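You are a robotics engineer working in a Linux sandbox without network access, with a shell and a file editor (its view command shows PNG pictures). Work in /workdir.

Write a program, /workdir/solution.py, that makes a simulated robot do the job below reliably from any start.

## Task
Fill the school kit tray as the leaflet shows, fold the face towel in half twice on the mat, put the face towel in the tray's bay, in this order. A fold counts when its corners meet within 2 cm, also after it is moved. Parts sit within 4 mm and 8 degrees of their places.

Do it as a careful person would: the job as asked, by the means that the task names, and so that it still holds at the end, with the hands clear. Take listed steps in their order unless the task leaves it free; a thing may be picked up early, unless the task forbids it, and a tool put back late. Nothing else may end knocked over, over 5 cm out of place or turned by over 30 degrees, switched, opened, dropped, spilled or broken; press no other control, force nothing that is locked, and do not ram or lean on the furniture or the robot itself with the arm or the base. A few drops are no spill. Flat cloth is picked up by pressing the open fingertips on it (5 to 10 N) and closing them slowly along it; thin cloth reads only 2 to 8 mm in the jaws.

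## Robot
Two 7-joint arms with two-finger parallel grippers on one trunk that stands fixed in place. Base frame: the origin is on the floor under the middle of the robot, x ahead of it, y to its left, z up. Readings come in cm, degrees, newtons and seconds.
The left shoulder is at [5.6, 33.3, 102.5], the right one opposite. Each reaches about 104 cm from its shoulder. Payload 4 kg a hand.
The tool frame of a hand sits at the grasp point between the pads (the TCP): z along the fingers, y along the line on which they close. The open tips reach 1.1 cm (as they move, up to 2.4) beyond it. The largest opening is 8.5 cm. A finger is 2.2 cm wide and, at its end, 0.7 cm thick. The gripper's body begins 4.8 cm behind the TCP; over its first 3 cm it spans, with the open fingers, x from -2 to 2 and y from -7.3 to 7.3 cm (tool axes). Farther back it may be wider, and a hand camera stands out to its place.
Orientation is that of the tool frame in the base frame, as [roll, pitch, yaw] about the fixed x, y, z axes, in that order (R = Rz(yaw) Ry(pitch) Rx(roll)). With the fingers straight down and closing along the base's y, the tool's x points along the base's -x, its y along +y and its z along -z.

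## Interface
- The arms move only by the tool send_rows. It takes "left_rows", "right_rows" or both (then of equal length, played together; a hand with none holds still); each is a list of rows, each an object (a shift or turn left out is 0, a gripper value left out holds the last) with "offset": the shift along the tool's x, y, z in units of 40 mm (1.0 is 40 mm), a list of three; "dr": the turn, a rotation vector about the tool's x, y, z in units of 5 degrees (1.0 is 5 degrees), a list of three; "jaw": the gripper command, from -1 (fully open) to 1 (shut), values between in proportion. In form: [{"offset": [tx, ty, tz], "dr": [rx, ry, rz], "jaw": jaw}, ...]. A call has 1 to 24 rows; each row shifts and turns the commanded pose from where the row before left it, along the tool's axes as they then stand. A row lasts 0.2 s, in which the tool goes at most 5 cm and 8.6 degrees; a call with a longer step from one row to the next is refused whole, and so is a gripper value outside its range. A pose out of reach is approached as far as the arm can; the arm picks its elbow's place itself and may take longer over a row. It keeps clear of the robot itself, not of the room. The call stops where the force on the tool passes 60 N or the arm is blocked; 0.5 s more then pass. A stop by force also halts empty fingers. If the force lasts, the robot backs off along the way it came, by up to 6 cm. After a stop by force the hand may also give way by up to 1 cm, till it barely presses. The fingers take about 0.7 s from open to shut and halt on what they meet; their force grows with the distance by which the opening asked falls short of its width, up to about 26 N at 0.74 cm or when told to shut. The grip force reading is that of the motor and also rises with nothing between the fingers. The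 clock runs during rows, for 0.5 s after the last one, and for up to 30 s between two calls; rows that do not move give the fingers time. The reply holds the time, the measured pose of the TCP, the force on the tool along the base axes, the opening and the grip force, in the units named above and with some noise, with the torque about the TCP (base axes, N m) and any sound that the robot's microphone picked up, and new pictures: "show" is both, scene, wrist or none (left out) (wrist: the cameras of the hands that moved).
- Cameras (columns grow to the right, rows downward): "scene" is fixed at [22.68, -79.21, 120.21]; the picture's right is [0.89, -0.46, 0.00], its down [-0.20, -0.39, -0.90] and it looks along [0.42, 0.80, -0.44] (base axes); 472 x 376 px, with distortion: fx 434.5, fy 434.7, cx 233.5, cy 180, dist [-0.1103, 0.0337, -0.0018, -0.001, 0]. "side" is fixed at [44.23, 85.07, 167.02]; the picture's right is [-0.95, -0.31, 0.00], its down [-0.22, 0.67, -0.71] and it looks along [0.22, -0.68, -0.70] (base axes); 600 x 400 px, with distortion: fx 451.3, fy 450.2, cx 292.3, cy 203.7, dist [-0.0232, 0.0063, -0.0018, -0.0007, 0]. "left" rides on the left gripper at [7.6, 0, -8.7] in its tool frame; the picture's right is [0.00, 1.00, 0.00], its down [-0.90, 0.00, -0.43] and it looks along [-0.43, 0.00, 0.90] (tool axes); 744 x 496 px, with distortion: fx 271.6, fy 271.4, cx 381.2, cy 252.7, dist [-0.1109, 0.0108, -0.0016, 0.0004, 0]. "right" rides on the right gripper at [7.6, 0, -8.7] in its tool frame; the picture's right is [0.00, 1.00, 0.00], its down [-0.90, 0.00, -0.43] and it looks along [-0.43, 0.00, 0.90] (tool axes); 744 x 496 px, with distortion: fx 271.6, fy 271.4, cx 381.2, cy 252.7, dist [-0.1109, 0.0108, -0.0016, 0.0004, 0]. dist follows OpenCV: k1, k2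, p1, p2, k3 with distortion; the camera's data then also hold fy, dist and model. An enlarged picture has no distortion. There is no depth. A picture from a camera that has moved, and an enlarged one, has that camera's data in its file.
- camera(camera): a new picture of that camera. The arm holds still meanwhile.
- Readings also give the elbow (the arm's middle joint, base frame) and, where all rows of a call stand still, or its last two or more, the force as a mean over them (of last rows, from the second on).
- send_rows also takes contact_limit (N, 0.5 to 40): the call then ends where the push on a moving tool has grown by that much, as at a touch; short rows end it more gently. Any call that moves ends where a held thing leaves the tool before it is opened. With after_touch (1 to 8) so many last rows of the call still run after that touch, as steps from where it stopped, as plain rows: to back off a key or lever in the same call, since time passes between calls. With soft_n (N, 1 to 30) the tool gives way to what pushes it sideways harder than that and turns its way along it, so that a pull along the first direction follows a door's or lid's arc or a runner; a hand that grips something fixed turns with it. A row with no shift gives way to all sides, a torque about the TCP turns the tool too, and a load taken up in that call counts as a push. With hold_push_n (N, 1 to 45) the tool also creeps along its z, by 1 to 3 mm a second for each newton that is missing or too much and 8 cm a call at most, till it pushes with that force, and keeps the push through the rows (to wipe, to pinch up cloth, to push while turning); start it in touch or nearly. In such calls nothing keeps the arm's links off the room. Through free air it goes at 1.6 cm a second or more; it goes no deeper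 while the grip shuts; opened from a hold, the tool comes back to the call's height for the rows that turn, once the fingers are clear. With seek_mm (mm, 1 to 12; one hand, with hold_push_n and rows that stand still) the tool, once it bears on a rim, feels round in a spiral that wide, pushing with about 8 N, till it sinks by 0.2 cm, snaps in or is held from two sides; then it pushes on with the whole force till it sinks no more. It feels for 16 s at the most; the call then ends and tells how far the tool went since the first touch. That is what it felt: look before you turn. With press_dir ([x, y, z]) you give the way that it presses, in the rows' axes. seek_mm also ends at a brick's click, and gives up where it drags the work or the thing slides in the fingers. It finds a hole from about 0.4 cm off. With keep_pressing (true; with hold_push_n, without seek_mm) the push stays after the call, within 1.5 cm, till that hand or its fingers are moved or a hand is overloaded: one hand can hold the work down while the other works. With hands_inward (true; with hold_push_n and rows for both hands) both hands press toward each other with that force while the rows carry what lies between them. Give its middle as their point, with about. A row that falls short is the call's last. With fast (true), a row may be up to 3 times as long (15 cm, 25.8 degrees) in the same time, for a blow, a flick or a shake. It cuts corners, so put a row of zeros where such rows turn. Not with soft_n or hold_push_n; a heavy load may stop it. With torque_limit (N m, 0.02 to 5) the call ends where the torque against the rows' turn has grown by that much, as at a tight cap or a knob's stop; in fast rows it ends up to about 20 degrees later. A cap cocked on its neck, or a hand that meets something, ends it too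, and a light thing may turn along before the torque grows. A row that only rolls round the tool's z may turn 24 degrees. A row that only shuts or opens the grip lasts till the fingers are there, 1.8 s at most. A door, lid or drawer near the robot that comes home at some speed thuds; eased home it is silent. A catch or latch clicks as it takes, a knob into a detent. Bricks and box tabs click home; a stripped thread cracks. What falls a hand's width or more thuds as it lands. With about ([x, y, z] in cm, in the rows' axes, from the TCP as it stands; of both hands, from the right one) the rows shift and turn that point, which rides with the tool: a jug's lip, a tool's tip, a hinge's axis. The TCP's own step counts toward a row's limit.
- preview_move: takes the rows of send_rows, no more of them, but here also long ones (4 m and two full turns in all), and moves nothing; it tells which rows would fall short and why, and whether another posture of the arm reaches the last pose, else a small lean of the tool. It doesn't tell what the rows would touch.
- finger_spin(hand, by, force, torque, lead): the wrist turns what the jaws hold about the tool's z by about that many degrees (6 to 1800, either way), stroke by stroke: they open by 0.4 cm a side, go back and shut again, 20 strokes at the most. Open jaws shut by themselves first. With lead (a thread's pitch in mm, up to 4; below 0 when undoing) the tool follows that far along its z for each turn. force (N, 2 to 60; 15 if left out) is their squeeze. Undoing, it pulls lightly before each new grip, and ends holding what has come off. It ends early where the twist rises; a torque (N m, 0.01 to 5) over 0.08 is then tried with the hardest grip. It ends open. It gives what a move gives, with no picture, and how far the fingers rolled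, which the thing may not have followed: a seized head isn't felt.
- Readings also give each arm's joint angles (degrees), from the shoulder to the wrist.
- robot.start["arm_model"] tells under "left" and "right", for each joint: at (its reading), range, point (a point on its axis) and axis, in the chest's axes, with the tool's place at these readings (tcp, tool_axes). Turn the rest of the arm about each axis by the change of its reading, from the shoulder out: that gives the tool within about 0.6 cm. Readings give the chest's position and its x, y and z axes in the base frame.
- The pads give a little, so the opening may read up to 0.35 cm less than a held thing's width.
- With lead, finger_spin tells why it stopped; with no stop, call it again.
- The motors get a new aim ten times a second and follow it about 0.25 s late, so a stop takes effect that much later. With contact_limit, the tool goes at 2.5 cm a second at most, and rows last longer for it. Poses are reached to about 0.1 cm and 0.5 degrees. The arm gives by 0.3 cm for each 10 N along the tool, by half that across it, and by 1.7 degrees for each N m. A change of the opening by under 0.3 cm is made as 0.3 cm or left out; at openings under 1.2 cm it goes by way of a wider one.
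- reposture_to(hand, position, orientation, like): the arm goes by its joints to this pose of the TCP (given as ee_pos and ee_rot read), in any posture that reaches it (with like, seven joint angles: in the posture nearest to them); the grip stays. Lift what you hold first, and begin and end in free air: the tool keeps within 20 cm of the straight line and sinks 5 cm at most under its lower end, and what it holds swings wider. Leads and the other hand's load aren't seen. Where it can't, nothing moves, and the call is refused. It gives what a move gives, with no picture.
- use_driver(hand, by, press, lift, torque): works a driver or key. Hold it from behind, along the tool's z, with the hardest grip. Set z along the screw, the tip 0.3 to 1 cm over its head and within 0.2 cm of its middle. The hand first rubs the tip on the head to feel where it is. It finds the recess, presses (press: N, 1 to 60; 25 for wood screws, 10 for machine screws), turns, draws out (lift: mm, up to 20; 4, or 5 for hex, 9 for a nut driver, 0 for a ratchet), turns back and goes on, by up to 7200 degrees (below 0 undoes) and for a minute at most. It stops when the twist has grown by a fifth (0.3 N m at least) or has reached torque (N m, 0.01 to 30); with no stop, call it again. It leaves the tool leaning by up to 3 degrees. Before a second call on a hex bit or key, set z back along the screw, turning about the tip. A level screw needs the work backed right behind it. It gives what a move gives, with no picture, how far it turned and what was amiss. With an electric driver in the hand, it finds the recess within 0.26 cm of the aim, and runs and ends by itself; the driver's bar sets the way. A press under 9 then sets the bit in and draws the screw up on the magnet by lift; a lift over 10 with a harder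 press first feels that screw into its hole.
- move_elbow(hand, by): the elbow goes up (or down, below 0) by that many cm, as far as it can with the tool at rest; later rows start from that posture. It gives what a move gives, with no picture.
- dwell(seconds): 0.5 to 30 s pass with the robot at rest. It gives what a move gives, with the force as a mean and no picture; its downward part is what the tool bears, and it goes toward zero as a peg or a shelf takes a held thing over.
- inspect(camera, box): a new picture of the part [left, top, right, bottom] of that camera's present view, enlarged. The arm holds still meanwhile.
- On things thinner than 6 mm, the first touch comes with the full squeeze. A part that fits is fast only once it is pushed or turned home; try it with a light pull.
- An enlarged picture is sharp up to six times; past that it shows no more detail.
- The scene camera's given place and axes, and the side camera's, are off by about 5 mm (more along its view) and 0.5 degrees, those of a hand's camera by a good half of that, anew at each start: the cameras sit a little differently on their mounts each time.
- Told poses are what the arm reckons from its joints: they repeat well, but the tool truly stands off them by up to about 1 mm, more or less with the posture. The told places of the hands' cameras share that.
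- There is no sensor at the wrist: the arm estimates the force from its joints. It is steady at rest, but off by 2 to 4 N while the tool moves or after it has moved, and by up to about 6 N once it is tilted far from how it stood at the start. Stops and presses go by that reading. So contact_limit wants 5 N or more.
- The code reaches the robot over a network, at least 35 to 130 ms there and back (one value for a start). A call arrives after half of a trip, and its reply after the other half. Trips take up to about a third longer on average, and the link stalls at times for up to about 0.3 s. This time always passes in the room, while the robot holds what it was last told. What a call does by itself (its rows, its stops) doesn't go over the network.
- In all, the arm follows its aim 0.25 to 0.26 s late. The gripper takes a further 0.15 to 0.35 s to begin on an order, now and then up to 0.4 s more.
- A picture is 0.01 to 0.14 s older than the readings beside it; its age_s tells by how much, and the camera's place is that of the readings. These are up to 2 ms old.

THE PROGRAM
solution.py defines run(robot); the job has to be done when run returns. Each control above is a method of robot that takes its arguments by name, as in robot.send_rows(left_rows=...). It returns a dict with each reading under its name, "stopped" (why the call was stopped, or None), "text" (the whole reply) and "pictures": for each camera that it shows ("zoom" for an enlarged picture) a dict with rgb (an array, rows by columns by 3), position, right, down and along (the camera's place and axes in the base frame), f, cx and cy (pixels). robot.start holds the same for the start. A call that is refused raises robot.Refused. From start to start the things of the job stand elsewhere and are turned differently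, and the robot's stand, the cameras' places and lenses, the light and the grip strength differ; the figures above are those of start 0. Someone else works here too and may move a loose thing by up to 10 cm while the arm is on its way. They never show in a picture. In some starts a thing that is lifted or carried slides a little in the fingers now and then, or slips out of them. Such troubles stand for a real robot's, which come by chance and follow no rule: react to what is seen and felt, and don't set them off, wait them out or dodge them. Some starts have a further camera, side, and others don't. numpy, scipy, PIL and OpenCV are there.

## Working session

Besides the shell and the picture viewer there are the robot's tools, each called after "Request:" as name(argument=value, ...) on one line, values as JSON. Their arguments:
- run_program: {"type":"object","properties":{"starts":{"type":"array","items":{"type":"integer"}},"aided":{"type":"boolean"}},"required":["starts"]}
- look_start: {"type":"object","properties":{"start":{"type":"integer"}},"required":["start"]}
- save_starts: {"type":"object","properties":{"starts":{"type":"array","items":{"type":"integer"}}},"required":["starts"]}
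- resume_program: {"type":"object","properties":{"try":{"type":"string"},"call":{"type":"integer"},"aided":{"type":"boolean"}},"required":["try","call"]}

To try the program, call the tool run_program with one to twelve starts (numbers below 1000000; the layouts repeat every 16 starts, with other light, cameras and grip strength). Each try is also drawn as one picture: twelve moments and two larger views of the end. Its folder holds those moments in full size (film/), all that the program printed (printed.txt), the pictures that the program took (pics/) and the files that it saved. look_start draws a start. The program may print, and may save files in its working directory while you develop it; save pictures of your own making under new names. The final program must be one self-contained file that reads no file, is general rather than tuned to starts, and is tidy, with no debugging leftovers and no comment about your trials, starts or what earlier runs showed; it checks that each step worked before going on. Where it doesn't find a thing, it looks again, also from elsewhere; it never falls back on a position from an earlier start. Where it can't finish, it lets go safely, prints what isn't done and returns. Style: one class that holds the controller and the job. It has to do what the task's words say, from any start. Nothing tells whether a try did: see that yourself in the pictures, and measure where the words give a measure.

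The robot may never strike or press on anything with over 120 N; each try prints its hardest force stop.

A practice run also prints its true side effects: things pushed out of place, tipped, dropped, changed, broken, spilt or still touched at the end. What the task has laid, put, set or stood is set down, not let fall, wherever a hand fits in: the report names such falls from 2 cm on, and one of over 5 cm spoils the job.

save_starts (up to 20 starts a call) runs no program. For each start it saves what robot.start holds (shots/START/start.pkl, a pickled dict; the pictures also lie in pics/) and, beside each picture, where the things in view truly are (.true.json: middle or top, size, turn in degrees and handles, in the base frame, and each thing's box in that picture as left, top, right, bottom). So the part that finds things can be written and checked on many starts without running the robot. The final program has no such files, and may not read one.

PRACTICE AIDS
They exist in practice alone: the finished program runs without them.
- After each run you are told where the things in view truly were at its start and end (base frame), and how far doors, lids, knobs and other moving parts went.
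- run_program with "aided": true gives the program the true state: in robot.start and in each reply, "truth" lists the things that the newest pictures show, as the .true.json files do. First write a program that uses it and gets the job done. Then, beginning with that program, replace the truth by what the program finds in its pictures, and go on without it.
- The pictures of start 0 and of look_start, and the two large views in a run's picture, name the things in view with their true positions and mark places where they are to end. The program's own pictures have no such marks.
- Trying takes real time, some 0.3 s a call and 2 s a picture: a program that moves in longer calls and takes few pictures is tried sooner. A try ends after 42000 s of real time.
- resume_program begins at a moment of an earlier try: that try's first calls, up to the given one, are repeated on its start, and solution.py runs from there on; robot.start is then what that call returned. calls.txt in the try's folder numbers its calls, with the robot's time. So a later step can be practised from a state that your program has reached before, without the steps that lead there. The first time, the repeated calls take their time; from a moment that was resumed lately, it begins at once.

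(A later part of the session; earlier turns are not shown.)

Request:
run_program(starts=[351,358,0,1,2,3,5,6,7,10,12,14], aided=true)

```text
start 351: the program ran to its end; ended at 663 s after 383 calls; force stops 0; side effects: none; picture: runs/057_start351/film.png
truly, at the start (base frame, cm): crayon box middle [63.8, 20.9, 77.7], turned -89.0 degrees; yellow squared notebook middle [72.1, 29.7, 80.6], turned -86.0 degrees; eraser middle [56.1, 22.9, 75.8], turned -94.0 degrees; pencil tube middle [72.7, 39.7, 78.0], turned -176.0 degrees; glue stick middle [62.4, 30.4, 77.2], turned -57.0 degrees; highlighter middle [67.0, 26.9, 77.5], turned -105.0 degrees; face towel middle [73.0, 3.7, 73.3], its own corners [[56.8, 18.5, 73.3], [58.3, -11.5, 73.4], [88.6, -10.5, 73.3], [86.3, 19.6, 73.6]], 100% lying open; mat top [71.6, 0.5, 73.0], turned -90.0 degrees; tray's bay top [65.6, -31.0, 73.4], turned -90.0 degrees; kit tray middle [70.6, -31.0, 74.7], turned -90.0 degrees; notebook stand middle [72.1, 29.7, 74.6], turned -86.0 degrees
truly, at the end (base frame, cm): crayon box middle [78.9, -25.4, 78.1], turned -90.0 degrees; yellow squared notebook middle [84.7, -30.9, 80.7], turned -90.0 degrees; eraser middle [84.0, -23.7, 76.2], turned -90.0 degrees; pencil tube middle [78.9, -32.9, 78.4], turned 156.0 degrees; glue stick middle [78.8, -38.0, 77.6], turned -40.0 degrees; highlighter middle [84.0, -38.4, 77.9], turned -134.0 degrees; face towel middle [73.0, 3.7, 73.3], its own corners [[56.7, 18.5, 73.3], [58.3, -11.5, 73.4], [88.6, -10.5, 73.3], [86.3, 19.6, 73.6]], 100% lying open; mat top [71.6, 0.5, 73.0], turned -90.0 degrees; tray's bay top [65.8, -31.0, 73.4], turned -90.0 degrees; kit tray middle [70.8, -31.0, 74.7], turned -90.0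 degrees; notebook stand middle [72.1, 29.7, 74.6], turned -85.0 degrees
truly, parts that move: left steel cupboard door turns from 0 (shut) to 105 (open) degrees: 0 at the start, 0 to 0 on the way, 0 at the end
[1: something slipped out of the fingers] 
seated 6 calls 383 real 1963

start 358: the program ran to its end; ended at 499 s after 302 calls; force stops 0; side effects: none; picture: runs/057_start358/film.png
truly, at the start (base frame, cm): crayon box middle [53.0, 69.4, 77.7], turned 141.0 degrees; yellow squared notebook middle [40.2, 57.6, 80.6], turned -25.0 degrees; eraser middle [37.1, 71.1, 75.8], turned -19.0 degrees; pencil tube middle [18.7, 75.2, 78.0], turned 155.0 degrees; glue stick middle [27.8, 58.9, 77.2], turned -82.0 degrees; highlighter middle [26.6, 66.8, 77.5], turned -57.0 degrees; face towel middle [58.3, 46.1, 73.3], its own corners [[36.2, 46.6, 73.3], [57.2, 24.9, 73.4], [79.4, 45.5, 73.3], [58.5, 67.2, 73.6]], 100% lying open; mat top [57.4, 43.9, 73.0], turned -45.0 degrees; tray's bay top [75.4, 17.4, 73.4], turned -45.0 degrees; notebook stand middle [40.2, 57.6, 74.6], turned -25.0 degrees
truly, at the end (base frame, cm): crayon box middle [80.8, 30.1, 78.1], turned 135.0 degrees; yellow squared notebook middle [88.6, 30.1, 80.7], turned -45.0 degrees; eraser middle [83.1, 35.3, 76.2], turned -45.0 degrees; pencil tube middle [86.2, 25.0, 78.4], turned 88.0 degrees; glue stick middle [89.7, 21.2, 77.6], turned -18.0 degrees; highlighter middle [93.6, 24.5, 77.9], turned -89.0 degrees; face towel middle [58.3, 46.1, 73.3], its own corners [[36.2, 46.6, 73.3], [57.2, 24.9, 73.4], [79.4, 45.5, 73.3], [58.5, 67.2, 73.6]], 100% lying open; mat top [57.4, 43.9, 73.0], turned -45.0 degrees; tray's bay top [75.4, 17.2, 73.4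], turned -45.0 degrees; kit tray middle [79.0, 20.7, 74.7], turned -45.0 degrees
truly, parts that move: left steel cupboard door turns from 0 (shut) to 105 (open) degrees: 0 at the start, 0 to 0 on the way, 0 at the end
[0: something slipped out of the fingers] 
seated 6 calls 302 real 1506

start 0: the program ran to its end; ended at 1397 s after 654 calls; force stops 0; side effects: none; picture: runs/057_start0/film.png
truly, at the start (base frame, cm): crayon box middle [63.2, 43.5, 77.7], turned 84.0 degrees; yellow squared notebook middle [75.3, 21.7, 80.6], turned -58.0 degrees; eraser middle [67.9, 23.2, 75.8], turned -79.0 degrees; pencil tube middle [59.0, 19.3, 78.0], turned -161.0 degrees; glue stick middle [66.3, 35.3, 77.2], turned -83.0 degrees; highlighter middle [61.1, 25.2, 77.5], turned -78.0 degrees; face towel middle [72.7, -2.7, 73.3], its own corners [[55.6, 11.4, 73.3], [58.6, -18.7, 73.4], [88.8, -16.3, 73.3], [85.9, 13.8, 73.6]], 100% lying open; mat top [71.6, 0.5, 73.0], turned -90.0 degrees; tray's bay top [65.6, -31.0, 73.4], turned -90.0 degrees; tall riser middle [18.0, 85.5, 79.0], turned 0.0 degrees; purple notebook pack middle [17.5, 93.5, 83.9], turned 0.0 degrees; blue notebook pack middle [17.5, 99.5, 83.9], turned 0.0 degrees
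truly, at the end (base frame, cm): crayon box middle [63.2, 43.5, 77.7], turned 84.0 degrees; yellow squared notebook middle [69.7, -32.8, 80.7], turned -57.0 degrees; eraser middle [65.4, -26.6, 76.2], turned -57.0 degrees; pencil tube middle [66.3, -37.5, 78.4], turned 97.0 degrees; glue stick middle [69.0, -41.7, 77.6], turned 39.0 degrees; highlighter middle [61.1, 25.2, 77.5], turned -78.0 degrees; face towel middle [72.7, -2.7, 73.3], its own corners [[55.6, 11.4, 73.3], [58.6, -18.7, 73.4], [88.8, -16.3, 73.3], [85.9, 13.8, 73.6]], 100% lying open; mat top [71.6, 0.5, 73.0], turned -90.0 degrees; tray's bay top [54.2, -42.9, 73.4], turned -57.0 degrees; kit tray middle [58.4, -40.1, 74.7], turned -57.0 degrees; left steel cupboard door middle [70.7, -78.8, 92.0], turned to 0.0 degrees (shut 0.0, open 105.0); notebook stand middle [75.3, 21.7, 74.6], turned -58.0 degrees; leaflet middle [101.0, 3.3, 86.3], turned -94.0 degrees
truly, parts that move: left steel cupboard door turns from 0 (shut) to 105 (open) degrees: 0 at the start, 0 to 0 on the way, 0 at the end

 eraser [-8.1 -6.6  1. ] [nudge] [1: the eraser is not where it was] [nudge] [1: something slipped out of the fingers] [nudge] [1: the hand met something on its way to the eraser] [nudge] 
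 pencil tube [-7.9 -4.5  2.2] [nudge] [2: the pencil tube is not where it was] [nudge] [2: the pencil tube is not where it was] 
 glue stick [-8.6  0.4  1.4] [nudge] [3: the glue stick is not where it was] [nudge] [3: the glue stick is not where it was] [nudge] [3: the glue stick is not where it was] [nudge] [3: the glue stick is not where it was] [nudge] [3: the glue stick is not where it was] [nudge] [3: the glue stick is not where it was] [nudge] [3: the glue stick is not where it was] 
seated 4 calls 654 real 3787

start 1: the program ran to its end; ended at 1206 s after 607 calls; force stops 0; side effects: none; picture: runs/057_start1/film.png
truly, at the start (base frame, cm): crayon box middle [75.8, 33.5, 77.7], turned -37.0 degrees; yellow squared notebook middle [75.5, 17.6, 80.6], turned -102.0 degrees; eraser middle [65.7, 31.4, 75.8], turned -125.0 degrees; pencil tube middle [63.0, 19.2, 78.0], turned -68.0 degrees; glue stick middle [69.6, 28.6, 77.2], turned -91.0 degrees; highlighter middle [66.8, 36.1, 77.5], turned -115.0 degrees; face towel middle [72.4, -8.8, 73.3], its own corners [[55.9, 6.0, 73.3], [57.6, -24.2, 73.4], [88.0, -23.0, 73.3], [86.2, 7.1, 73.6]], 100% lying open; mat top [71.6, -4.5, 73.0], turned -90.0 degrees; tray's bay top [65.6, -36.0, 73.4], turned -90.0 degrees; tall riser middle [18.0, 80.5, 79.0], turned 0.0 degrees; purple notebook pack middle [17.5, 88.5, 83.9], turned 0.0 degrees; blue notebook pack middle [17.5, 94.5, 83.9], turned 0.0 degrees
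truly, at the end (base frame, cm): crayon box middle [65.5, -30.6, 78.1], turned 92.0 degrees; yellow squared notebook middle [71.4, -36.2, 80.7], turned -88.0 degrees; eraser middle [70.8, -28.5, 76.2], turned 92.0 degrees; pencil tube middle [63.0, 19.2, 78.0], turned -68.0 degrees; glue stick middle [69.6, 28.6, 77.2], turned -91.0 degrees; highlighter middle [71.5, -43.6, 77.9], turned -125.0 degrees; face towel middle [72.4, -8.8, 73.3], its own corners [[55.9, 6.0, 73.3], [57.6, -24.2, 73.4], [88.0, -23.0, 73.3], [86.2, 7.1, 73.6]], 100% lying open; mat top [71.6, -4.5, 73.0], turned -90.0 degrees; tray's bay top [52.9, -36.8, 73.4], turned -88.0 degrees; kit tray middle [57.9, -36.6, 74.7], turned -88.0 degrees; notebook stand middle [75.4, 17.6, 74.6], turned -101.0 degrees; leaflet middle [99.2, 3.5, 86.3], turned -85.0 degrees
truly, parts that move: left steel cupboard door turns from 0 (shut) to 105 (open) degrees: 0 at the start, 0 to 0 on the way, 0 at the end

 eraser [ 6.5 -8.2  1. ] [nudge] [1: the eraser is not where it was] [nudge] [1: the hand met something on its way to the eraser] [nudge] 
 highlighter [-8.6 -5.   1.2] [nudge] [2: the highlighter is not where it was] [nudge] [2: the highlighter is not where it was] 
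 crayon box [-6.4  4.7  1.5] [nudge] [3: the crayon box is not where it was] [nudge] [3: the crayon box is not where it was] 
seated 4 calls 607 real 3302

start 2: the program ran to its end; ended at 607 s after 277 calls; force stops 0; side effects: none; picture: runs/057_start2/film.png
truly, at the start (base frame, cm): crayon box middle [32.7, 72.0, 77.7], turned 179.0 degrees; yellow squared notebook middle [51.5, 68.9, 80.6], turned -42.0 degrees; eraser middle [28.1, 68.3, 75.8], turned -66.0 degrees; pencil tube middle [36.0, 51.7, 78.0], turned -53.0 degrees; glue stick middle [25.9, 58.4, 77.2], turned -82.0 degrees; highlighter middle [30.2, 62.4, 77.5], turned -19.0 degrees; face towel middle [55.1, 44.1, 73.3], its own corners [[32.9, 43.3, 73.3], [55.1, 22.8, 73.4], [76.1, 44.7, 73.3], [53.8, 64.8, 74.0]], 100% lying open; mat top [57.4, 43.9, 73.0], turned -45.0 degrees; tray's bay top [75.4, 17.4, 73.4], turned -45.0 degrees
truly, at the end (base frame, cm): crayon box middle [32.7, 72.0, 77.7], turned 179.0 degrees; yellow squared notebook middle [82.1, 23.4, 80.7], turned -52.0 degrees; eraser middle [69.4, 20.9, 74.0], turned 178.0 degrees; pencil tube middle [36.0, 51.7, 78.0], turned -53.0 degrees; glue stick middle [25.9, 58.4, 77.2], turned -82.0 degrees; highlighter middle [30.2, 62.4, 77.5], turned -19.0 degrees; face towel middle [55.1, 44.1, 73.3], its own corners [[32.9, 43.3, 73.3], [55.1, 22.8, 73.4], [76.1, 44.7, 73.3], [53.8, 64.8, 74.0]], 100% lying open; mat top [57.4, 43.9, 73.0], turned -45.0 degrees; tray's bay top [67.3, 12.2, 73.4], turned -53.0 degrees; kit tray middle [71.3, 15.2, 74.7], turned -53.0 degrees; leaflet middle [81.2, 61.7, 86.3], turned -39.0 degrees

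 eraser [6.5 7.8 1. ] [nudge] [1: the eraser is not where it was] [nudge] [1: the hand met something on its way to the eraser] [nudge] [1: the hand met something on its way to the eraser] [nudge] [1: the hand met something on its way to the eraser] [nudge] [1: the hand met something on its way to the eraser] [nudge] [1: the hand met something on its way to the eraser] [nudge] [1: the hand met something on its way to the eraser] [nudge] [1: the hand met something on its way to the eraser] [nudge] ERROR Failed('the hand met something on its way to the eraser')

seated 1 calls 277 real 1727

start 3: the program ran to its end; ended at 233 s after 107 calls; force stops 0; side effects: kit eraser is still touched; picture: runs/057_start3/film.png
truly, at the start (base frame, cm): crayon box middle [65.9, 22.9, 77.7], turned -142.0 degrees; yellow squared notebook middle [84.7, 19.8, 80.6], turned -121.0 degrees; eraser middle [76.1, 23.3, 75.8], turned -97.0 degrees; pencil tube middle [64.7, 15.3, 78.0], turned -20.0 degrees; glue stick middle [67.1, 31.4, 77.2], turned -101.0 degrees; highlighter middle [55.4, 26.0, 77.5], turned -110.0 degrees; face towel middle [72.0, -6.9, 73.3], its own corners [[58.3, 10.6, 73.3], [54.7, -19.4, 73.4], [84.8, -23.7, 73.3], [88.4, 6.3, 73.6]], 100% lying open; mat top [71.6, -4.5, 73.0], turned -90.0 degrees; tray's bay top [65.6, -36.0, 73.4], turned -90.0 degrees
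truly, at the end (base frame, cm): crayon box middle [65.9, 22.9, 77.7], turned -142.0 degrees; yellow squared notebook middle [73.1, -35.3, 80.7], turned -90.0 degrees; eraser middle [57.7, -34.4, 80.4], turned 89.0 degrees; pencil tube middle [64.7, 15.3, 78.0], turned -20.0 degrees; glue stick middle [67.1, 31.4, 77.2], turned -101.0 degrees; highlighter middle [55.4, 26.0, 77.5], turned -110.0 degrees; face towel middle [72.0, -6.9, 73.3], its own corners [[58.3, 10.6, 73.3], [54.7, -19.4, 73.4], [84.8, -23.7, 73.3], [88.4, 6.3, 73.6]], 100% lying open; mat top [71.6, -4.5, 73.0], turned -90.0 degrees; tray's bay top [54.7, -35.5, 73.4], turned -89.0 degrees; kit tray middle [59.7, -35.4, 74.7], turned -89.0 degrees; left steel cupboard door middle [70.7, -83.8, 92.0], turned to 0.0 degrees (shut 0.0, open 105.0)
truly, parts that move: left steel cupboard door turns from 0 (shut) to 105 (open) degrees: 0 at the start, 0 to 0 on the way, 0 at the end
[unwind] ERROR Failed('the left arm cannot get there')

seated 1 calls 107 real 714

start 5: the program ran to its end; ended at 642 s after 287 calls; force stops 0; side effects: none; picture: runs/057_start5/film.png
truly, at the start (base frame, cm): crayon box middle [75.2, 49.1, 77.7], turned -162.0 degrees; yellow squared notebook middle [70.4, 36.2, 80.6], turned -109.0 degrees; eraser middle [61.9, 45.5, 75.8], turned -98.0 degrees; pencil tube middle [59.9, 54.2, 78.0], turned 66.0 degrees; glue stick middle [66.1, 44.6, 77.2], turned -92.0 degrees; highlighter middle [69.6, 49.3, 77.5], turned -86.0 degrees; face towel middle [71.3, 8.2, 73.3], its own corners [[55.7, 24.0, 73.3], [55.6, -6.3, 73.4], [86.0, -6.9, 73.3], [86.0, 23.3, 73.6]], 100% lying open; mat top [71.6, 10.5, 73.0], turned -90.0 degrees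; tray's bay top [65.6, -21.0, 73.4], turned -90.0 degrees; kit tray middle [70.6, -21.0, 74.7], turned -90.0 degrees; tall riser middle [18.0, 95.5, 79.0], turned 0.0 degrees; purple notebook pack middle [17.5, 103.5, 83.9], turned 0.0 degrees; tall riser middle [4.0, 95.5, 79.0], turned 0.0 degrees; blue notebook pack middle [17.5, 109.5, 83.9], turned 0.0 degrees
truly, at the end (base frame, cm): crayon box middle [75.2, 49.1, 77.7], turned -162.0 degrees; yellow squared notebook middle [77.6, -20.1, 80.7], turned -126.0 degrees; eraser middle [72.6, -8.1, 74.5], turned -30.0 degrees; pencil tube middle [59.9, 54.2, 78.0], turned 66.0 degrees; glue stick middle [66.1, 44.6, 77.2], turned -92.0 degrees; highlighter middle [69.6, 49.3, 77.5], turned -86.0 degrees; face towel middle [72.0, 8.8, 73.6], its own corners [[55.6, 23.8, 73.3], [63.6, 2.3, 73.3], [86.0, -6.9, 73.3], [86.0, 23.3, 73.6]], 87% lying open; mat top [71.6, 10.5, 73.0], turned -90.0 degrees; tray's bay top [62.5, -9.4, 73.4], turned -125.0 degrees; kit tray middle [66.6, -12.3, 74.7], turned -125.0 degrees; left steel cupboard door middle [70.7, -68.8, 92.0], turned to 0.0 degrees (shut 0.0, open 105.0); leaflet middle [100.4, 18.2, 86.3], turned -91.0 degrees
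truly, parts that move: left steel cupboard door turns from 0 (shut) to 105 (open) degrees: 0 at the start, 0 to 0 on the way, 0 at the end

 eraser [6.5 8.9 1.5] [nudge] [1: the eraser is not where it was] [nudge] [1: the eraser is not where it was] [nudge] [1: the eraser is not where it was] [nudge] [1: the eraser is not where it was] [nudge] [1: the eraser is not where it was] [nudge] [1: the hand met something on its way to the eraser] [nudge] [1: the hand met something on its way to the eraser] [nudge] [1: the hand met something on its way to the eraser] [nudge] ERROR Failed('the hand met something on its way to the eraser')

seated 1 calls 287 real 1840

start 6: the program ran to its end; ended at 1078 s after 466 calls; force stops 0; side effects: none; picture: runs/057_start6/film.png
truly, at the start (base frame, cm): crayon box middle [53.0, 69.4, 77.7], turned 141.0 degrees; yellow squared notebook middle [40.1, 57.7, 80.6], turned -25.0 degrees; eraser middle [37.1, 71.1, 75.8], turned -19.0 degrees; pencil tube middle [18.7, 75.2, 78.0], turned 155.0 degrees; glue stick middle [27.8, 58.9, 77.2], turned -82.0 degrees; highlighter middle [26.6, 66.8, 77.5], turned -57.0 degrees; face towel middle [58.3, 46.2, 73.3], its own corners [[36.1, 46.6, 73.3], [57.2, 24.9, 73.4], [79.4, 45.5, 73.3], [58.4, 67.2, 73.6]], 100% lying open; mat top [57.3, 43.9, 73.0], turned -45.0 degrees; tray's bay top [75.4, 17.4, 73.4], turned -45.0 degrees; notebook stand middle [40.1, 57.7, 74.6], turned -25.0 degrees
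truly, at the end (base frame, cm): crayon box middle [53.0, 69.4, 77.7], turned 141.0 degrees; yellow squared notebook middle [77.3, 17.9, 80.7], turned -19.0 degrees; eraser middle [70.2, 20.0, 76.2], turned 160.0 degrees; pencil tube middle [18.7, 75.2, 78.0], turned 155.0 degrees; glue stick middle [27.8, 58.9, 77.2], turned -82.0 degrees; highlighter middle [74.7, -7.2, 74.2], turned -152.0 degrees; face towel middle [58.3, 46.2, 73.3], its own corners [[36.1, 46.6, 73.3], [57.2, 24.9, 73.4], [79.4, 45.5, 73.3], [58.4, 67.2, 73.6]], 100% lying open; mat top [57.3, 43.9, 73.0], turned -45.0 degrees; tray's bay top [71.2, 0.3, 73.4], turned -19.0 degrees; kit tray middle [72.8, 5.0, 74.7], turned -19.0 degrees; notebook stand middle [40.2, 57.7, 74.6], turned -25.0 degrees; left steel cupboard door middle [112.8, -12.8, 92.0], turned to 0.0 degrees (shut 0.0, open 105.0); leaflet middle [81.9, 58.3, 86.3], turned -50.0 degrees
truly, parts that move: left steel cupboard door turns from 0 (shut) to 105 (open) degrees: 0 at the start, 0 to 0 on the way, 0 at the end

 eraser [-8.3  0.2  1. ] [nudge] [1: the eraser is not where it was] [nudge] [1: the eraser is not where it was] [nudge] [1: the eraser is not where it was] [nudge] [1: the eraser is not where it was] [nudge] [1: the eraser is not where it was] 
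 highlighter [-8.6 -0.5  1.2] [nudge] [2: the highlighter is not where it was] [nudge] [2: the highlighter is not where it was] [nudge] [2: the highlighter is not where it was] [nudge] [2: the highlighter is not where it was] [nudge] [2: the highlighter is not where it was] [nudge] [2: the highlighter is not where it was] [nudge] [2: the highlighter is not where it was] [nudge] [2: the highlighter is not where it was] [nudge] ERROR Moved('the highlighter is not where it was')

seated 2 calls 466 real 2978

start 7: the program ran to its end; ended at 900 s after 416 calls; force stops 0; side effects: none; picture: runs/057_start7/film.png
truly, at the start (base frame, cm): crayon box middle [37.3, 51.1, 77.7], turned 96.0 degrees; yellow squared notebook middle [45.6, 67.7, 80.6], turned -8.0 degrees; eraser middle [30.1, 75.1, 75.8], turned -47.0 degrees; pencil tube middle [32.7, 61.6, 78.0], turned -121.0 degrees; glue stick middle [24.0, 54.2, 77.2], turned -35.0 degrees; highlighter middle [25.8, 71.3, 77.5], turned -47.0 degrees; face towel middle [58.2, 41.9, 73.3], its own corners [[36.3, 39.0, 73.3], [60.3, 20.6, 73.4], [79.2, 44.4, 73.3], [55.2, 62.7, 73.6]], 100% lying open; mat top [57.3, 43.9, 73.0], turned -45.0 degrees; tray's bay top [75.4, 17.4, 73.4], turned -45.0 degrees; notebook stand middle [45.6, 67.7, 74.6], turned -8.0 degrees
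truly, at the end (base frame, cm): crayon box middle [84.7, 23.0, 78.1], turned 159.0 degrees; yellow squared notebook middle [92.1, 26.6, 80.7], turned -21.0 degrees; eraser middle [30.1, 75.1, 75.8], turned -47.0 degrees; pencil tube middle [91.9, 11.5, 75.2], turned -62.0 degrees; glue stick middle [24.0, 54.2, 77.2], turned -35.0 degrees; highlighter middle [25.8, 71.3, 77.5], turned -47.0 degrees; face towel middle [58.3, 41.9, 73.3], its own corners [[36.3, 39.0, 73.3], [60.3, 20.8, 73.4], [79.2, 44.4, 73.3], [55.2, 62.7, 73.6]], 100% lying open; mat top [57.3, 43.9, 73.0], turned -45.0 degrees; tray's bay top [85.5, 8.9, 73.4], turned -21.0 degrees; kit tray middle [87.3, 13.6, 74.7], turned -21.0 degrees; notebook stand middle [45.6, 67.7, 74.6], turned -8.0 degrees; left steel cupboard door middle [112.8, -12.8, 92.0], turned to 0.0 degrees (shut 0.0, open 105.0); leaflet middle [78.9, 60.8, 86.3], turned -46.0 degrees
truly, parts that move: left steel cupboard door turns from 0 (shut) to 105 (open) degrees: 0 at the start, 0 to 0 on the way, 0 at the end

 crayon box [4.8 6.3 1.5] [nudge] [1: the crayon box is not where it was] [nudge] [1: the crayon box is not where it was] 
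 pencil tube [ 7.5 -3.8  2.2] [nudge] [2: the pencil tube is not where it was] [nudge] [2: the pencil tube is not where it was] [nudge] [2: the pencil tube is not where it was] [nudge] [2: the pencil tube is not where it was] [nudge] [2: no hand can take the pencil tube] [nudge] [2: no hand can take the pencil tube] [nudge] [2: no hand can take the pencil tube] [nudge] [2: no hand can take the pencil tube] [nudge] ERROR Failed('no hand can take the pencil tube')

seated 2 calls 416 real 2536

start 10: the program ran to its end; ended at 1091 s after 562 calls; force stops 0; side effects: none; picture: runs/057_start10/film.png
truly, at the start (base frame, cm): crayon box middle [61.7, 32.2, 77.7], turned -85.0 degrees; yellow squared notebook middle [77.4, 20.4, 80.6], turned -113.0 degrees; eraser middle [71.9, 36.0, 75.8], turned -119.0 degrees; pencil tube middle [66.2, 23.7, 78.0], turned -22.0 degrees; glue stick middle [55.7, 17.4, 77.2], turned -90.0 degrees; highlighter middle [67.0, 36.2, 77.5], turned -79.0 degrees; face towel middle [70.7, -7.5, 73.3], its own corners [[56.2, 9.3, 73.3], [54.0, -20.9, 73.4], [84.3, -23.6, 73.3], [86.4, 6.5, 73.6]], 100% lying open; mat top [71.6, -4.5, 73.0], turned -90.0 degrees; tray's bay top [65.6, -36.0, 73.4], turned -90.0 degrees; tall riser middle [18.0, 80.5, 79.0], turned 0.0 degrees; purple notebook pack middle [17.5, 88.5, 83.9], turned 0.0 degrees; blue notebook pack middle [17.5, 94.5, 83.9], turned 0.0 degrees; kit tray middle [70.6, -36.0, 74.7], turned -90.0 degrees
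truly, at the end (base frame, cm): crayon box middle [61.7, 32.2, 77.7], turned -85.0 degrees; yellow squared notebook middle [61.2, -40.7, 80.7], turned -104.0 degrees; eraser middle [62.7, -33.4, 76.2], turned 76.0 degrees; pencil tube middle [66.2, 23.7, 78.0], turned -22.0 degrees; glue stick middle [55.7, 17.4, 77.2], turned -90.0 degrees; highlighter middle [35.1, -39.8, 74.2], turned 141.0 degrees; face towel middle [70.7, -7.5, 73.3], its own corners [[56.2, 9.3, 73.3], [54.0, -20.9, 73.4], [84.3, -23.6, 73.3], [86.4, 6.5, 73.6]], 100% lying open; mat top [71.6, -4.5, 73.0], turned -90.0 degrees; tray's bay top [43.2, -36.4, 73.4], turned -104.0 degrees; kit tray middle [48.0, -37.6, 74.7], turned -104.0 degrees; left steel cupboard door middle [70.7, -83.8, 92.0], turned to 0.0 degrees (shut 0.0, open 105.0); notebook stand middle [77.4, 20.4, 74.6], turned -113.0 degrees
truly, parts that move: left steel cupboard door turns from 0 (shut) to 105 (open) degrees: 0 at the start, 0 to 0 on the way, 0 at the end

 eraser [ 8.1 -6.7  1. ] [nudge] [1: the eraser is not where it was] [nudge] [1: something slipped out of the fingers] 
 highlighter [-5.  -8.7  1.2] [nudge] [2: the highlighter is not where it was] [nudge] [2: the highlighter is not where it was] [nudge] [2: the highlighter is not where it was] [nudge] [2: the highlighter is not where it was] [2: the highlighter is not to be found] [2: the highlighter is not to be found] [2: the highlighter is not to be found] [2: the highlighter is not to be found] ERROR Failed('the highlighter is not to be found')

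seated 2 calls 562 real 2890

start 12: the program ran to its end; ended at 609 s after 276 calls; force stops 0; side effects: none; picture: runs/057_start12/film.png
truly, at the start (base frame, cm): crayon box middle [66.8, 23.2, 77.7], turned 68.0 degrees; yellow squared notebook middle [75.9, 25.9, 80.6], turned -115.0 degrees; eraser middle [63.4, 36.8, 75.8], turned -85.0 degrees; pencil tube middle [58.8, 42.2, 78.0], turned -66.0 degrees; glue stick middle [56.4, 29.7, 77.2], turned -64.0 degrees; highlighter middle [62.0, 30.0, 77.5], turned -89.0 degrees; face towel middle [70.7, 3.0, 73.3], its own corners [[54.2, 17.8, 73.3], [55.9, -12.4, 73.4], [86.3, -11.2, 73.3], [84.5, 18.9, 73.6]], 100% lying open; mat top [71.6, 0.5, 73.0], turned -90.0 degrees; tray's bay top [65.6, -31.0, 73.4], turned -90.0 degrees
truly, at the end (base frame, cm): crayon box middle [66.8, 23.2, 77.7], turned 68.0 degrees; yellow squared notebook middle [76.2, -31.3, 80.7], turned -67.0 degrees; eraser middle [68.2, -41.8, 74.0], turned 63.0 degrees; pencil tube middle [58.8, 42.2, 78.0], turned -66.0 degrees; glue stick middle [56.4, 29.7, 77.2], turned -64.0 degrees; highlighter middle [62.0, 30.0, 77.5], turned -89.0 degrees; face towel middle [70.7, 3.0, 73.3], its own corners [[54.2, 17.8, 73.3], [55.9, -12.4, 73.4], [86.3, -11.2, 73.3], [84.5, 18.9, 73.6]], 100% lying open; mat top [71.6, 0.5, 73.0], turned -90.0 degrees; tray's bay top [59.3, -38.5, 73.4], turned -67.0 degrees; kit tray middle [63.9, -36.6, 74.7], turned -67.0 degrees; left steel cupboard door middle [70.7, -78.8, 92.0], turned to 0.0 degrees (shut 0.0, open 105.0)
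truly, parts that move: left steel cupboard door turns from 0 (shut) to 105 (open) degrees: 0 at the start, 0 to 0 on the way, 0 at the end

 eraser [ 0.1 -8.1  1. ] [nudge] [1: the eraser is not where it was] [nudge] [1: the eraser is not where it was] [nudge] [1: the eraser is not where it was] [nudge] [1: the eraser is not where it was] [nudge] [1: the eraser is not where it was] [nudge] [1: the eraser is not where it was] [nudge] [1: the hand met something on its way to the eraser] [nudge] [1: the hand met something on its way to the eraser] [nudge] ERROR Failed('the hand met something on its way to the eraser')

seated 1 calls 276 real 1783

start 14: the program ran to its end; ended at 1295 s after 620 calls; force stops 0; side effects: none; picture: runs/057_start14/film.png
truly, at the start (base frame, cm): crayon box middle [57.0, 25.9, 77.7], turned -162.0 degrees; yellow squared notebook middle [79.3, 32.8, 80.6], turned -64.0 degrees; eraser middle [73.0, 45.2, 75.8], turned -72.0 degrees; pencil tube middle [63.9, 51.0, 78.0], turned -29.0 degrees; glue stick middle [66.5, 29.3, 77.2], turned -67.0 degrees; highlighter middle [66.7, 40.0, 77.5], turned -84.0 degrees; face towel middle [74.3, 2.7, 73.3], its own corners [[58.0, 17.8, 73.3], [59.2, -12.4, 73.4], [89.6, -11.8, 73.3], [88.4, 18.4, 73.6]], 100% lying open; mat top [71.6, 5.5, 73.0], turned -90.0 degrees; tray's bay top [65.6, -26.0, 73.4], turned -90.0 degrees; tall riser middle [18.0, 90.5, 79.0], turned 0.0 degrees
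truly, at the end (base frame, cm): crayon box middle [61.1, -21.6, 78.1], turned -114.0 degrees; yellow squared notebook middle [63.9, -28.8, 80.7], turned -113.0 degrees; eraser middle [73.0, 45.2, 75.8], turned -72.0 degrees; pencil tube middle [58.0, -28.6, 78.4], turned -77.0 degrees; glue stick middle [66.5, 29.3, 77.2], turned -67.0 degrees; highlighter middle [60.6, -35.6, 77.9], turned -78.0 degrees; face towel middle [74.3, 2.7, 73.3], its own corners [[58.0, 17.8, 73.3], [59.2, -12.4, 73.4], [89.6, -11.8, 73.3], [88.4, 18.4, 73.6]], 100% lying open; mat top [71.6, 5.5, 73.0], turned -90.0 degrees; tray's bay top [46.9, -21.5, 73.4], turned -114.0 degrees; kit tray middle [51.5, -23.5, 74.7], turned -114.0 degrees; leaflet middle [99.8, 16.3, 86.3], turned -88.0 degrees; notebook stand middle [79.3, 32.8, 74.6], turned -64.0 degrees
truly, parts that move: left steel cupboard door turns from 0 (shut) to 105 (open) degrees: 0 at the start, 0 to 0 on the way, 0 at the end

 highlighter [-5.1 -8.6  1.2] [nudge] [1: the highlighter is not where it was] [nudge] [1: the highlighter is not where it was] [nudge] [1: the highlighter is not where it was] [1: something slipped out of the fingers] 
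 crayon box [0.9 6.5 1.5] [nudge] [2: the crayon box is not where it was] [nudge] [2: the crayon box is not where it was] 
 pencil tube [-1.9 -7.7  2.2] [nudge] [3: the pencil tube is not where it was] [nudge] [3: the pencil tube is not where it was] 
seated 4 calls 620 real 3564
```

```bash
cd /workdir; grep -E "^==|^PLAN|slipp|left the tool|HELD" runs/057_start358/log.txt | head -40 | cut -c1-250; echo; grep -E "^==|^PLAN|left the tool|HELD" runs/057_start351/log.txt | head -40 | cut -c1-250
```

```text
== calibrate real 70
== calibrate real 110
== survey real 130
== shift real 176
PLAN notebook 1 left lean 20 az -25->-44 skew 0
== take notebook real 275
49 t102 send 6 L [37.31 59.01 91.48] F [-0.9, 1.2, -1.4] w 0.0 29.2 q [-31, 21, 31, 114, -40, 53, 112] stopped in row 6 (left hand): the held thing left the tool; the commanded pose is now the measured one stopped in row 6 (left hand): the held thing
    raise Slipped('something slipped out of the fingers')
<run_path>.Slipped: something slipped out of the fingers
== recover something slipped out of the fingers real 312
== examine notebook [37.62 58.87 80.59] real 359
PLAN notebook 1 left lean 20 az -24->-45 skew 0
== take notebook real 396
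== insert real 442
   HELD notebook [80.6  22.39 79.23] yaw 45.2 tilt 0.6 | centre err [-0.04 -0.05  0.02] true tilt 90 yaw -45.0 change [-0.06 -0.01  0.01] [ 0.13 -0.37  0.  ]
   HELD notebook [80.56 22.67 75.57] yaw 45.1 tilt 0.5 | centre err [-0.02  0.01 -0.04] true tilt 90 yaw -45.0 change [ 0.01  0.   -0.04] [-0.08  0.01  0.01]
== check seat real 525
PLAN eraser 1 left lean 10 az -18->-44 skew 0
== take eraser real 551
== insert real 585
   HELD eraser [75.07 27.89 79.11] yaw 45.7 tilt 1.0 | centre err [-0.07  0.02  0.11] true tilt 1 yaw -44.0 change [0.04 0.03 0.19] [-0.08 -1.19  0.01]
   HELD eraser [75.01 27.85 75.49] yaw 45.3 tilt 1.4 | centre err [-0.03  0.01 -0.01] true tilt 2 yaw -45.0 change [-0.07  0.01 -0.16] [-0.    1.22  0.  ]
== check seat real 656
PLAN highlighter 24 left lean 0 az 73->45 skew 0 + left lean 42 az 45->45 skew 0
== take highlighter real 677
== stand down real 714
   HELD highlighter [66.86 11.28 77.36] yaw 44.9 tilt 0.9 | centre err [-0.05  0.01  0.16] true tilt 1 yaw -87.0 change [0.04 0.03 0.2 ] [-0.29 -0.55  0.  ]
== take highlighter real 788
== insert real 826
   HELD highlighter [85.61 17.34 78.91] yaw 45.3 tilt 0.8 | centre err [-0.03  0.1  -0.09] true tilt 1 yaw -85.0 change [ 0.13  0.02 -0.03] [-0.17 -0.78 -0.15]
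   HELD highlighter [85.65 17.41 75.61] yaw 44.8 tilt 0.3 | centre err [ 0.04  0.19 -0.09] true tilt 1 yaw -86.0 change [-0.06  0.08 -0.03] [-0.21 -0.25 -0.17]
== check seat real 899
PLAN crayon box 2 left lean 10 az 50->45 skew 0
== take crayon box real 919
== insert real 958
   HELD crayon box [72.91 22.84 79.05] yaw 44.9 tilt 0.3 | centre err [-0.01  0.03  0.  ] true tilt 1 yaw 135.0 change [-0.04  0.04  0.07] [-0.1  -0.16 -0.14]
   HELD crayon box [72.82 22.84 75.67] yaw 44.9 tilt 0.8 | centre err [-0.01  0.08  0.02] true tilt 1 yaw 135.0 change [-0.01  0.04  0.  ] [-0.12 -0.48 -0.12]
== check seat real 1060
PLAN pencil tube 3 left lean 20 az 117->45 skew 0
== take pencil tube real 1089

== calibrate real 49
== calibrate real 78
== survey real 101
== shift real 161
== examine eraser [56.07 22.89 75.8 ] real 271
PLAN notebook 12 left lean -45 az 94->75 skew 0 + right lean 20 az 75->90 skew 0
== take notebook real 326
== pass real 395
   HELD notebook [62.44  0.71 78.9 ] yaw -15.3 tilt 0.5 | centre err [-0.08 -0.25  0.2 ] true tilt 90 yaw -105.0 change [ 0.28  0.01 -0.23] [-0.49 -0.32 -0.4 ]
== insert real 492
   HELD notebook [ 73.06 -30.56  78.65] yaw 0.6 tilt 0.4 | centre err [-0.04 -0.01  0.05] true tilt 90 yaw -90.0 change [-0.06  0.01 -0.26] [-0.15 -0.34  0.3 ]
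   HELD notebook [ 73.14 -30.97  75.58] yaw 0.9 tilt 0.3 | centre err [ 0.01 -0.1   0.08] true tilt 90 yaw -89.0 change [ 0.05 -0.01  0.06] [ 0.05 -0.57  0.18]
== check seat real 568
PLAN eraser 12 right lean 20 az 84->45 skew 0 + right lean -15 az 45->90 skew 0
== take eraser real 596
== stand down real 629
107 t216 send 22 R [ 55.55 -25.44  84.83] F [2.0, 0.5, 0.3] w 0.47 0.0 q [-29, 40, -42, 107, 24, 28, 26] stopped in row 19 (right hand): the held thing left the tool; the commanded pose is now the measured one stopped in row 19 (right hand): the held
== recover something slipped out of the fingers real 641
== examine eraser [ 60.6  -15.79  73.64] real 664
PLAN eraser 20 left lean 60 az 192->0 skew 0 + right lean -15 az 90->90 skew 0
== take eraser real 721
== stand down real 772
   HELD eraser [ 55.44 -29.47  77.49] yaw 0.1 tilt 0.2 | centre err [-0.06  0.03  0.09] true tilt 179 yaw -90.0 change [-0.03  0.05  0.17] [-0.17  0.05 -0.09]
== take eraser real 842
== insert real 881
   HELD eraser [ 72.76 -23.41  79.16] yaw 0.5 tilt 0.9 | centre err [-0.05  0.13  0.16] true tilt 179 yaw -90.0 change [-0.04 -0.02  0.15] [-0.    0.96  0.03]
   HELD eraser [ 72.83 -23.31  75.58] yaw 0.5 tilt 1.6 | centre err [-0.08  0.11  0.08] true tilt 178 yaw -89.0 change [ 0.08  0.01 -0.11] [ 0.04 -1.59 -0.01]
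== check seat real 959
PLAN highlighter 10 left lean 27 az 44->-59 skew 0 + right lean 10 az 0->75 skew 0
== take highlighter real 997
== stand down real 1044
   HELD highlighter [ 55.9  -29.61  77.17] yaw -59.5 tilt 1.8 | centre err [0.02 0.1  0.06] true tilt 2 yaw 149.0 change [ 0.25 -0.02 -0.09] [ 0.14 -1.57  0.07]
== take highlighter real 1133
== insert real 1169
   HELD highlighter [ 72.89 -38.3   78.94] yaw 75.1 tilt 0.5 | centre err [0.   0.04 0.04] true tilt 0 yaw -135.0 change [-0.09  0.    0.01] [0.   0.53 0.  ]
   HELD highlighter [ 72.86 -38.31  75.49] yaw 75.2 tilt 0.2 | centre err [-0.02 -0.02 -0.01] true tilt 1 yaw -135.0 change [ 0.03  0.   -0.04] [-0.01 -0.1  -0.  ]
== check seat real 1247
PLAN crayon box 5 right lean 27 az 1->0 skew 0
== take crayon box real 1271
== insert real 1313
```

```bash
cd /workdir; for s in 12 2 6; do echo "--- $s"; awk '/== nudge/{c=0;p=1;print;next} /^==/{p=0} p&&/send/{print}' runs/057_start$s/log.txt | sed 's/ q \[[^]]*\]//' | cut -c1-200 | head -24; done; grep -hE "STAGED|examined|^PLAN" runs/057_start12/log.txt | cut -c1-200
```

```text
--- 12
== nudge eraser [-4.89 -8.18  1.1 ] -0.633328404842991 real 854
140 t294 send 15 R [ 49.84 -38.98  81.08] F [0.3, -0.4, -0.3] w 0.0 33.1 
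141 t296 send 2 R [ 49.84 -39.02  76.02] F [0.2, -0.9, 0.0] w 0.0 33.4 
142 t300 send 15 R [ 55.05 -35.02  76.1 ] F [-0.3, -0.1, 1.2] w 0.0 34.1 
143 t302 send 5 R [ 55.04 -35.04  81.1 ] F [0.1, -1.3, 0.6] w 0.0 33.7 
== nudge eraser [-3.24 -7.92  1.17] -12.335803940799195 real 964
156 t337 send 13 R [ 51.8  -37.71  81.03] F [0.5, 0.0, 0.4] w 0.0 33.9 
157 t339 send 2 R [ 51.79 -37.69  76.1 ] F [0.2, -1.0, 0.6] w 0.0 33.7 
158 t343 send 15 R [ 57.72 -34.81  76.1 ] F [-0.2, -0.4, 0.0] w 0.0 33.7 
159 t344 send 5 R [ 57.63 -34.8   81.12] F [-0.2, -1.4, -0.6] w 0.0 34.1 
== nudge eraser [-1.1  -7.59  1.06] -20.62495176310081 real 1112
172 t379 send 12 R [ 54.22 -36.76  81.12] F [1.1, -0.5, 0.8] w 0.0 33.9 
173 t382 send 2 R [ 54.19 -36.72  76.08] F [1.0, -0.6, -0.5] w 0.0 34.0 
174 t386 send 15 R [ 60.57 -34.77  76.07] F [0.3, -0.6, 0.5] w 0.0 33.8 
175 t388 send 5 R [ 60.55 -34.83  81.1 ] F [0.3, 0.4, 0.0] w 0.0 34.3 
== nudge eraser [ 1.62 -7.14  1.08] -31.807436530125766 real 1232
188 t419 send 18 R [ 57.04 -36.94  81.13] F [1.0, -0.8, -0.3] w 0.0 33.7 
189 t421 send 2 R [ 56.94 -36.99  76.08] F [1.3, -0.9, 0.1] w 0.0 33.8 
190 t424 send 15 R [ 58.69 -39.8   76.15] F [0.2, 0.4, 0.3] w 0.0 33.9 stopped in row 10 (right hand): the force on the tool changed by as much as was asked; the commanded pose now lies on the row's l
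191 t426 send 5 R [ 58.65 -39.77  81.  ] F [-0.1, -0.9, -0.5] w 0.0 33.9 
== nudge eraser [ 1.57 -7.61  1.13] -19.00548802024331 real 1351
204 t460 send 11 R [ 57.78 -39.39  81.02] F [-0.2, -1.3, 0.1] w 0.0 33.4 
205 t462 send 2 R [ 57.83 -39.48  76.06] F [1.2, -0.7, 0.0] w 0.0 34.1 
206 t466 send 15 R [ 61.93 -44.46  76.09] F [-0.4, 2.3, 1.5] w 0.0 33.0 
--- 2
== nudge eraser [1.46 7.93 1.04] 0.9450171059022056 real 908
159 t317 send 16 L [63.33 15.95 81.06] F [1.2, -0.7, 1.5] w 0.0 34.6 
160 t319 send 2 L [63.36 15.94 76.05] F [1.1, 0.3, 1.8] w 0.0 34.2 
161 t323 send 15 L [69.87 16.8  76.14] F [0.4, -0.7, 1.1] w 0.0 35.0 
162 t324 send 5 L [69.9  16.72 81.21] F [0.4, -1.2, 2.0] w 0.0 34.6 
== nudge eraser [1.86 5.76 0.98] 50.97446165445308 real 1100
== nudge eraser [2.1  5.58 0.95] 50.89962474221837 real 1201
== nudge eraser [1.94 5.54 0.94] 50.97671236099339 real 1277
== nudge eraser [1.93 5.51 0.92] 50.81754622852578 real 1361
== nudge eraser [2.1  5.61 0.9 ] 50.93041842827909 real 1450
== nudge eraser [2.12 5.61 0.92] 51.16877652797765 real 1527
== nudge eraser [1.95 5.53 0.91] 50.96269861276448 real 1591
== nudge eraser [2.05 5.52 0.94] 50.786776674414554 real 1671
--- 6
== nudge eraser [-13.32   0.08   1.13] 89.8755715804312 real 791
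133 t292 send 12 L [58.61  7.9  81.1 ] F [0.4, 0.3, 1.2] w 0.0 19.7 
134 t294 send 2 L [58.56  7.9  76.03] F [1.6, -0.5, 0.3] w 0.0 20.5 
135 t298 send 15 L [64.99  6.95 76.05] F [2.7, -0.7, -0.2] w 0.0 20.0 
136 t300 send 5 L [64.95  6.91 81.08] F [0.4, 0.2, 0.1] w 0.0 20.4 
== nudge eraser [-13.09  -1.53   1.15] -98.35347515247012 real 935
151 t342 send 13 L [60.5   7.3  81.08] F [-0.4, -0.1, 0.1] w 0.0 20.3 
152 t344 send 2 L [60.48  7.27 76.05] F [1.2, -2.0, 0.0] w 0.0 20.1 
153 t348 send 15 L [66.83  5.45 76.08] F [-0.1, -0.7, 0.2] w 0.0 20.3 
154 t350 send 5 L [66.83  5.43 81.16] F [1.5, -2.5, 1.1] w 0.0 20.5 
== nudge eraser [-12.83  -3.46   1.14] -105.00821092094036 real 1092
169 t398 send 13 L [62.55  6.3  81.16] F [0.3, -1.3, 0.6] w 0.0 20.5 
170 t400 send 2 L [62.58  6.39 76.09] F [1.4, -1.5, -0.1] w 0.0 20.2 
171 t404 send 15 L [68.7   3.72 76.03] F [1.3, 0.2, -0.4] w 0.0 20.4 
172 t406 send 5 L [68.74  3.7  81.06] F [0.6, -0.7, 0.0] w 0.0 20.3 
== nudge eraser [-12.42  -6.09   1.12] -114.13968268452413 real 1240
187 t449 send 15 L [64.13  4.28 81.03] F [0.7, -3.1, 1.4] w 0.0 18.6 
188 t452 send 2 L [63.99  4.35 76.08] F [0.8, -1.1, 0.8] w 0.0 18.6 
189 t455 send 15 L [62.37 -1.9  76.06] F [1.7, 3.2, 1.2] w 0.0 18.6 
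190 t457 send 5 L [62.38 -1.89 81.04] F [1.3, -1.6, -1.2] w 0.0 18.8 
== nudge eraser [-13.14  -6.67   1.02] -96.46642854399174 real 1387
208 t504 send 19 R [62.72 -0.35 81.06] F [1.2, 0.5, 1.3] w 0.0 19.8 
209 t506 send 2 R [62.68 -0.36 76.05] F [0.7, -0.2, -1.6] w 0.0 20.4 
210 t510 send 15 R [69.16 -1.54 76.07] F [1.5, -0.7, -0.4] w 0.0 20.0 
PLAN notebook 12 left lean -45 az 246->89 skew 0 + right lean 0 az 269->90 skew 0
STAGED eraser [-4.85 -0.    1.  ] (90, 90.0)
STAGED eraser [-4.88 -8.09  1.  ] (90, 90.0)
   examined eraser [ 52.19 -39.82  74.08] yaw -70.8 tilt 89.6 | centre err [-0.01 -0.09  0.1 ] true tilt 90 yaw 90.0
PLAN eraser 144 right lean 75 az 0->-88 skew 0 + right lean -15 az 1->91 skew 0
   examined eraser [ 53.91 -38.95  74.2 ] yaw -115.4 tilt 90.6 | centre err [-0.04 -0.09  0.17] true tilt 90 yaw 79.0
PLAN eraser 142 right lean 75 az -11->-88 skew 0 + right lean -15 az 1->91 skew 0
   examined eraser [ 56.15 -38.23  74.05] yaw 30.8 tilt 89.8 | centre err [-0.01 -0.15  0.06] true tilt 90 yaw 71.0
PLAN eraser 143 right lean 75 az -19->-88 skew 0 + right lean -15 az 1->91 skew 0
   examined eraser [ 59.33 -37.4   74.02] yaw -16.4 tilt 88.8 | centre err [ 0.06 -0.1   0.08] true tilt 90 yaw 60.0
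PLAN eraser 152 right lean 90 az -29->91 skew 0 + left lean -45 az -88->76 skew 0 + right lean -15 az -13->91 skew 0
   examined eraser [ 60.24 -39.18  74.13] yaw -101.7 tilt 90.0 | centre err [-0.04 -0.05  0.13] true tilt 90 yaw 76.0
PLAN eraser 154 right lean 90 az -13->95 skew 0 + left lean -45 az -84->170 skew 0 + right lean -15 az 80->95 skew 0
   examined eraser [ 63.18 -44.1   74.11] yaw 103.6 tilt 90.0 | centre err [ 0.02 -0.13  0.11] true tilt 90 yaw 102.0
PLAN eraser 152 right lean 100 az 11->-73 skew 0 + right lean -45 az 106->241 skew 0 + right lean 20 az -28->-73 skew 0
   examined eraser [ 65.71 -40.62  74.02] yaw 40.4 tilt 89.4 | centre err [ 0.   -0.1   0.05] true tilt 90 yaw 63.0
PLAN eraser 246 right lean 90 az -27->247 skew 0 + right lean -45 az 67->232 skew 0 + right lean 20 az -37->-67 skew 0
PLAN eraser 310 right lean 90 az -27->247 skew 0 + right lean -45 az 67->232 skew 0 + right lean 20 az -37->-67 skew 0
PLAN eraser 373 right lean 90 az -27->247 skew 0 + right lean -45 az 67->232 skew 0 + right lean 20 az -37->-67 skew 0
```

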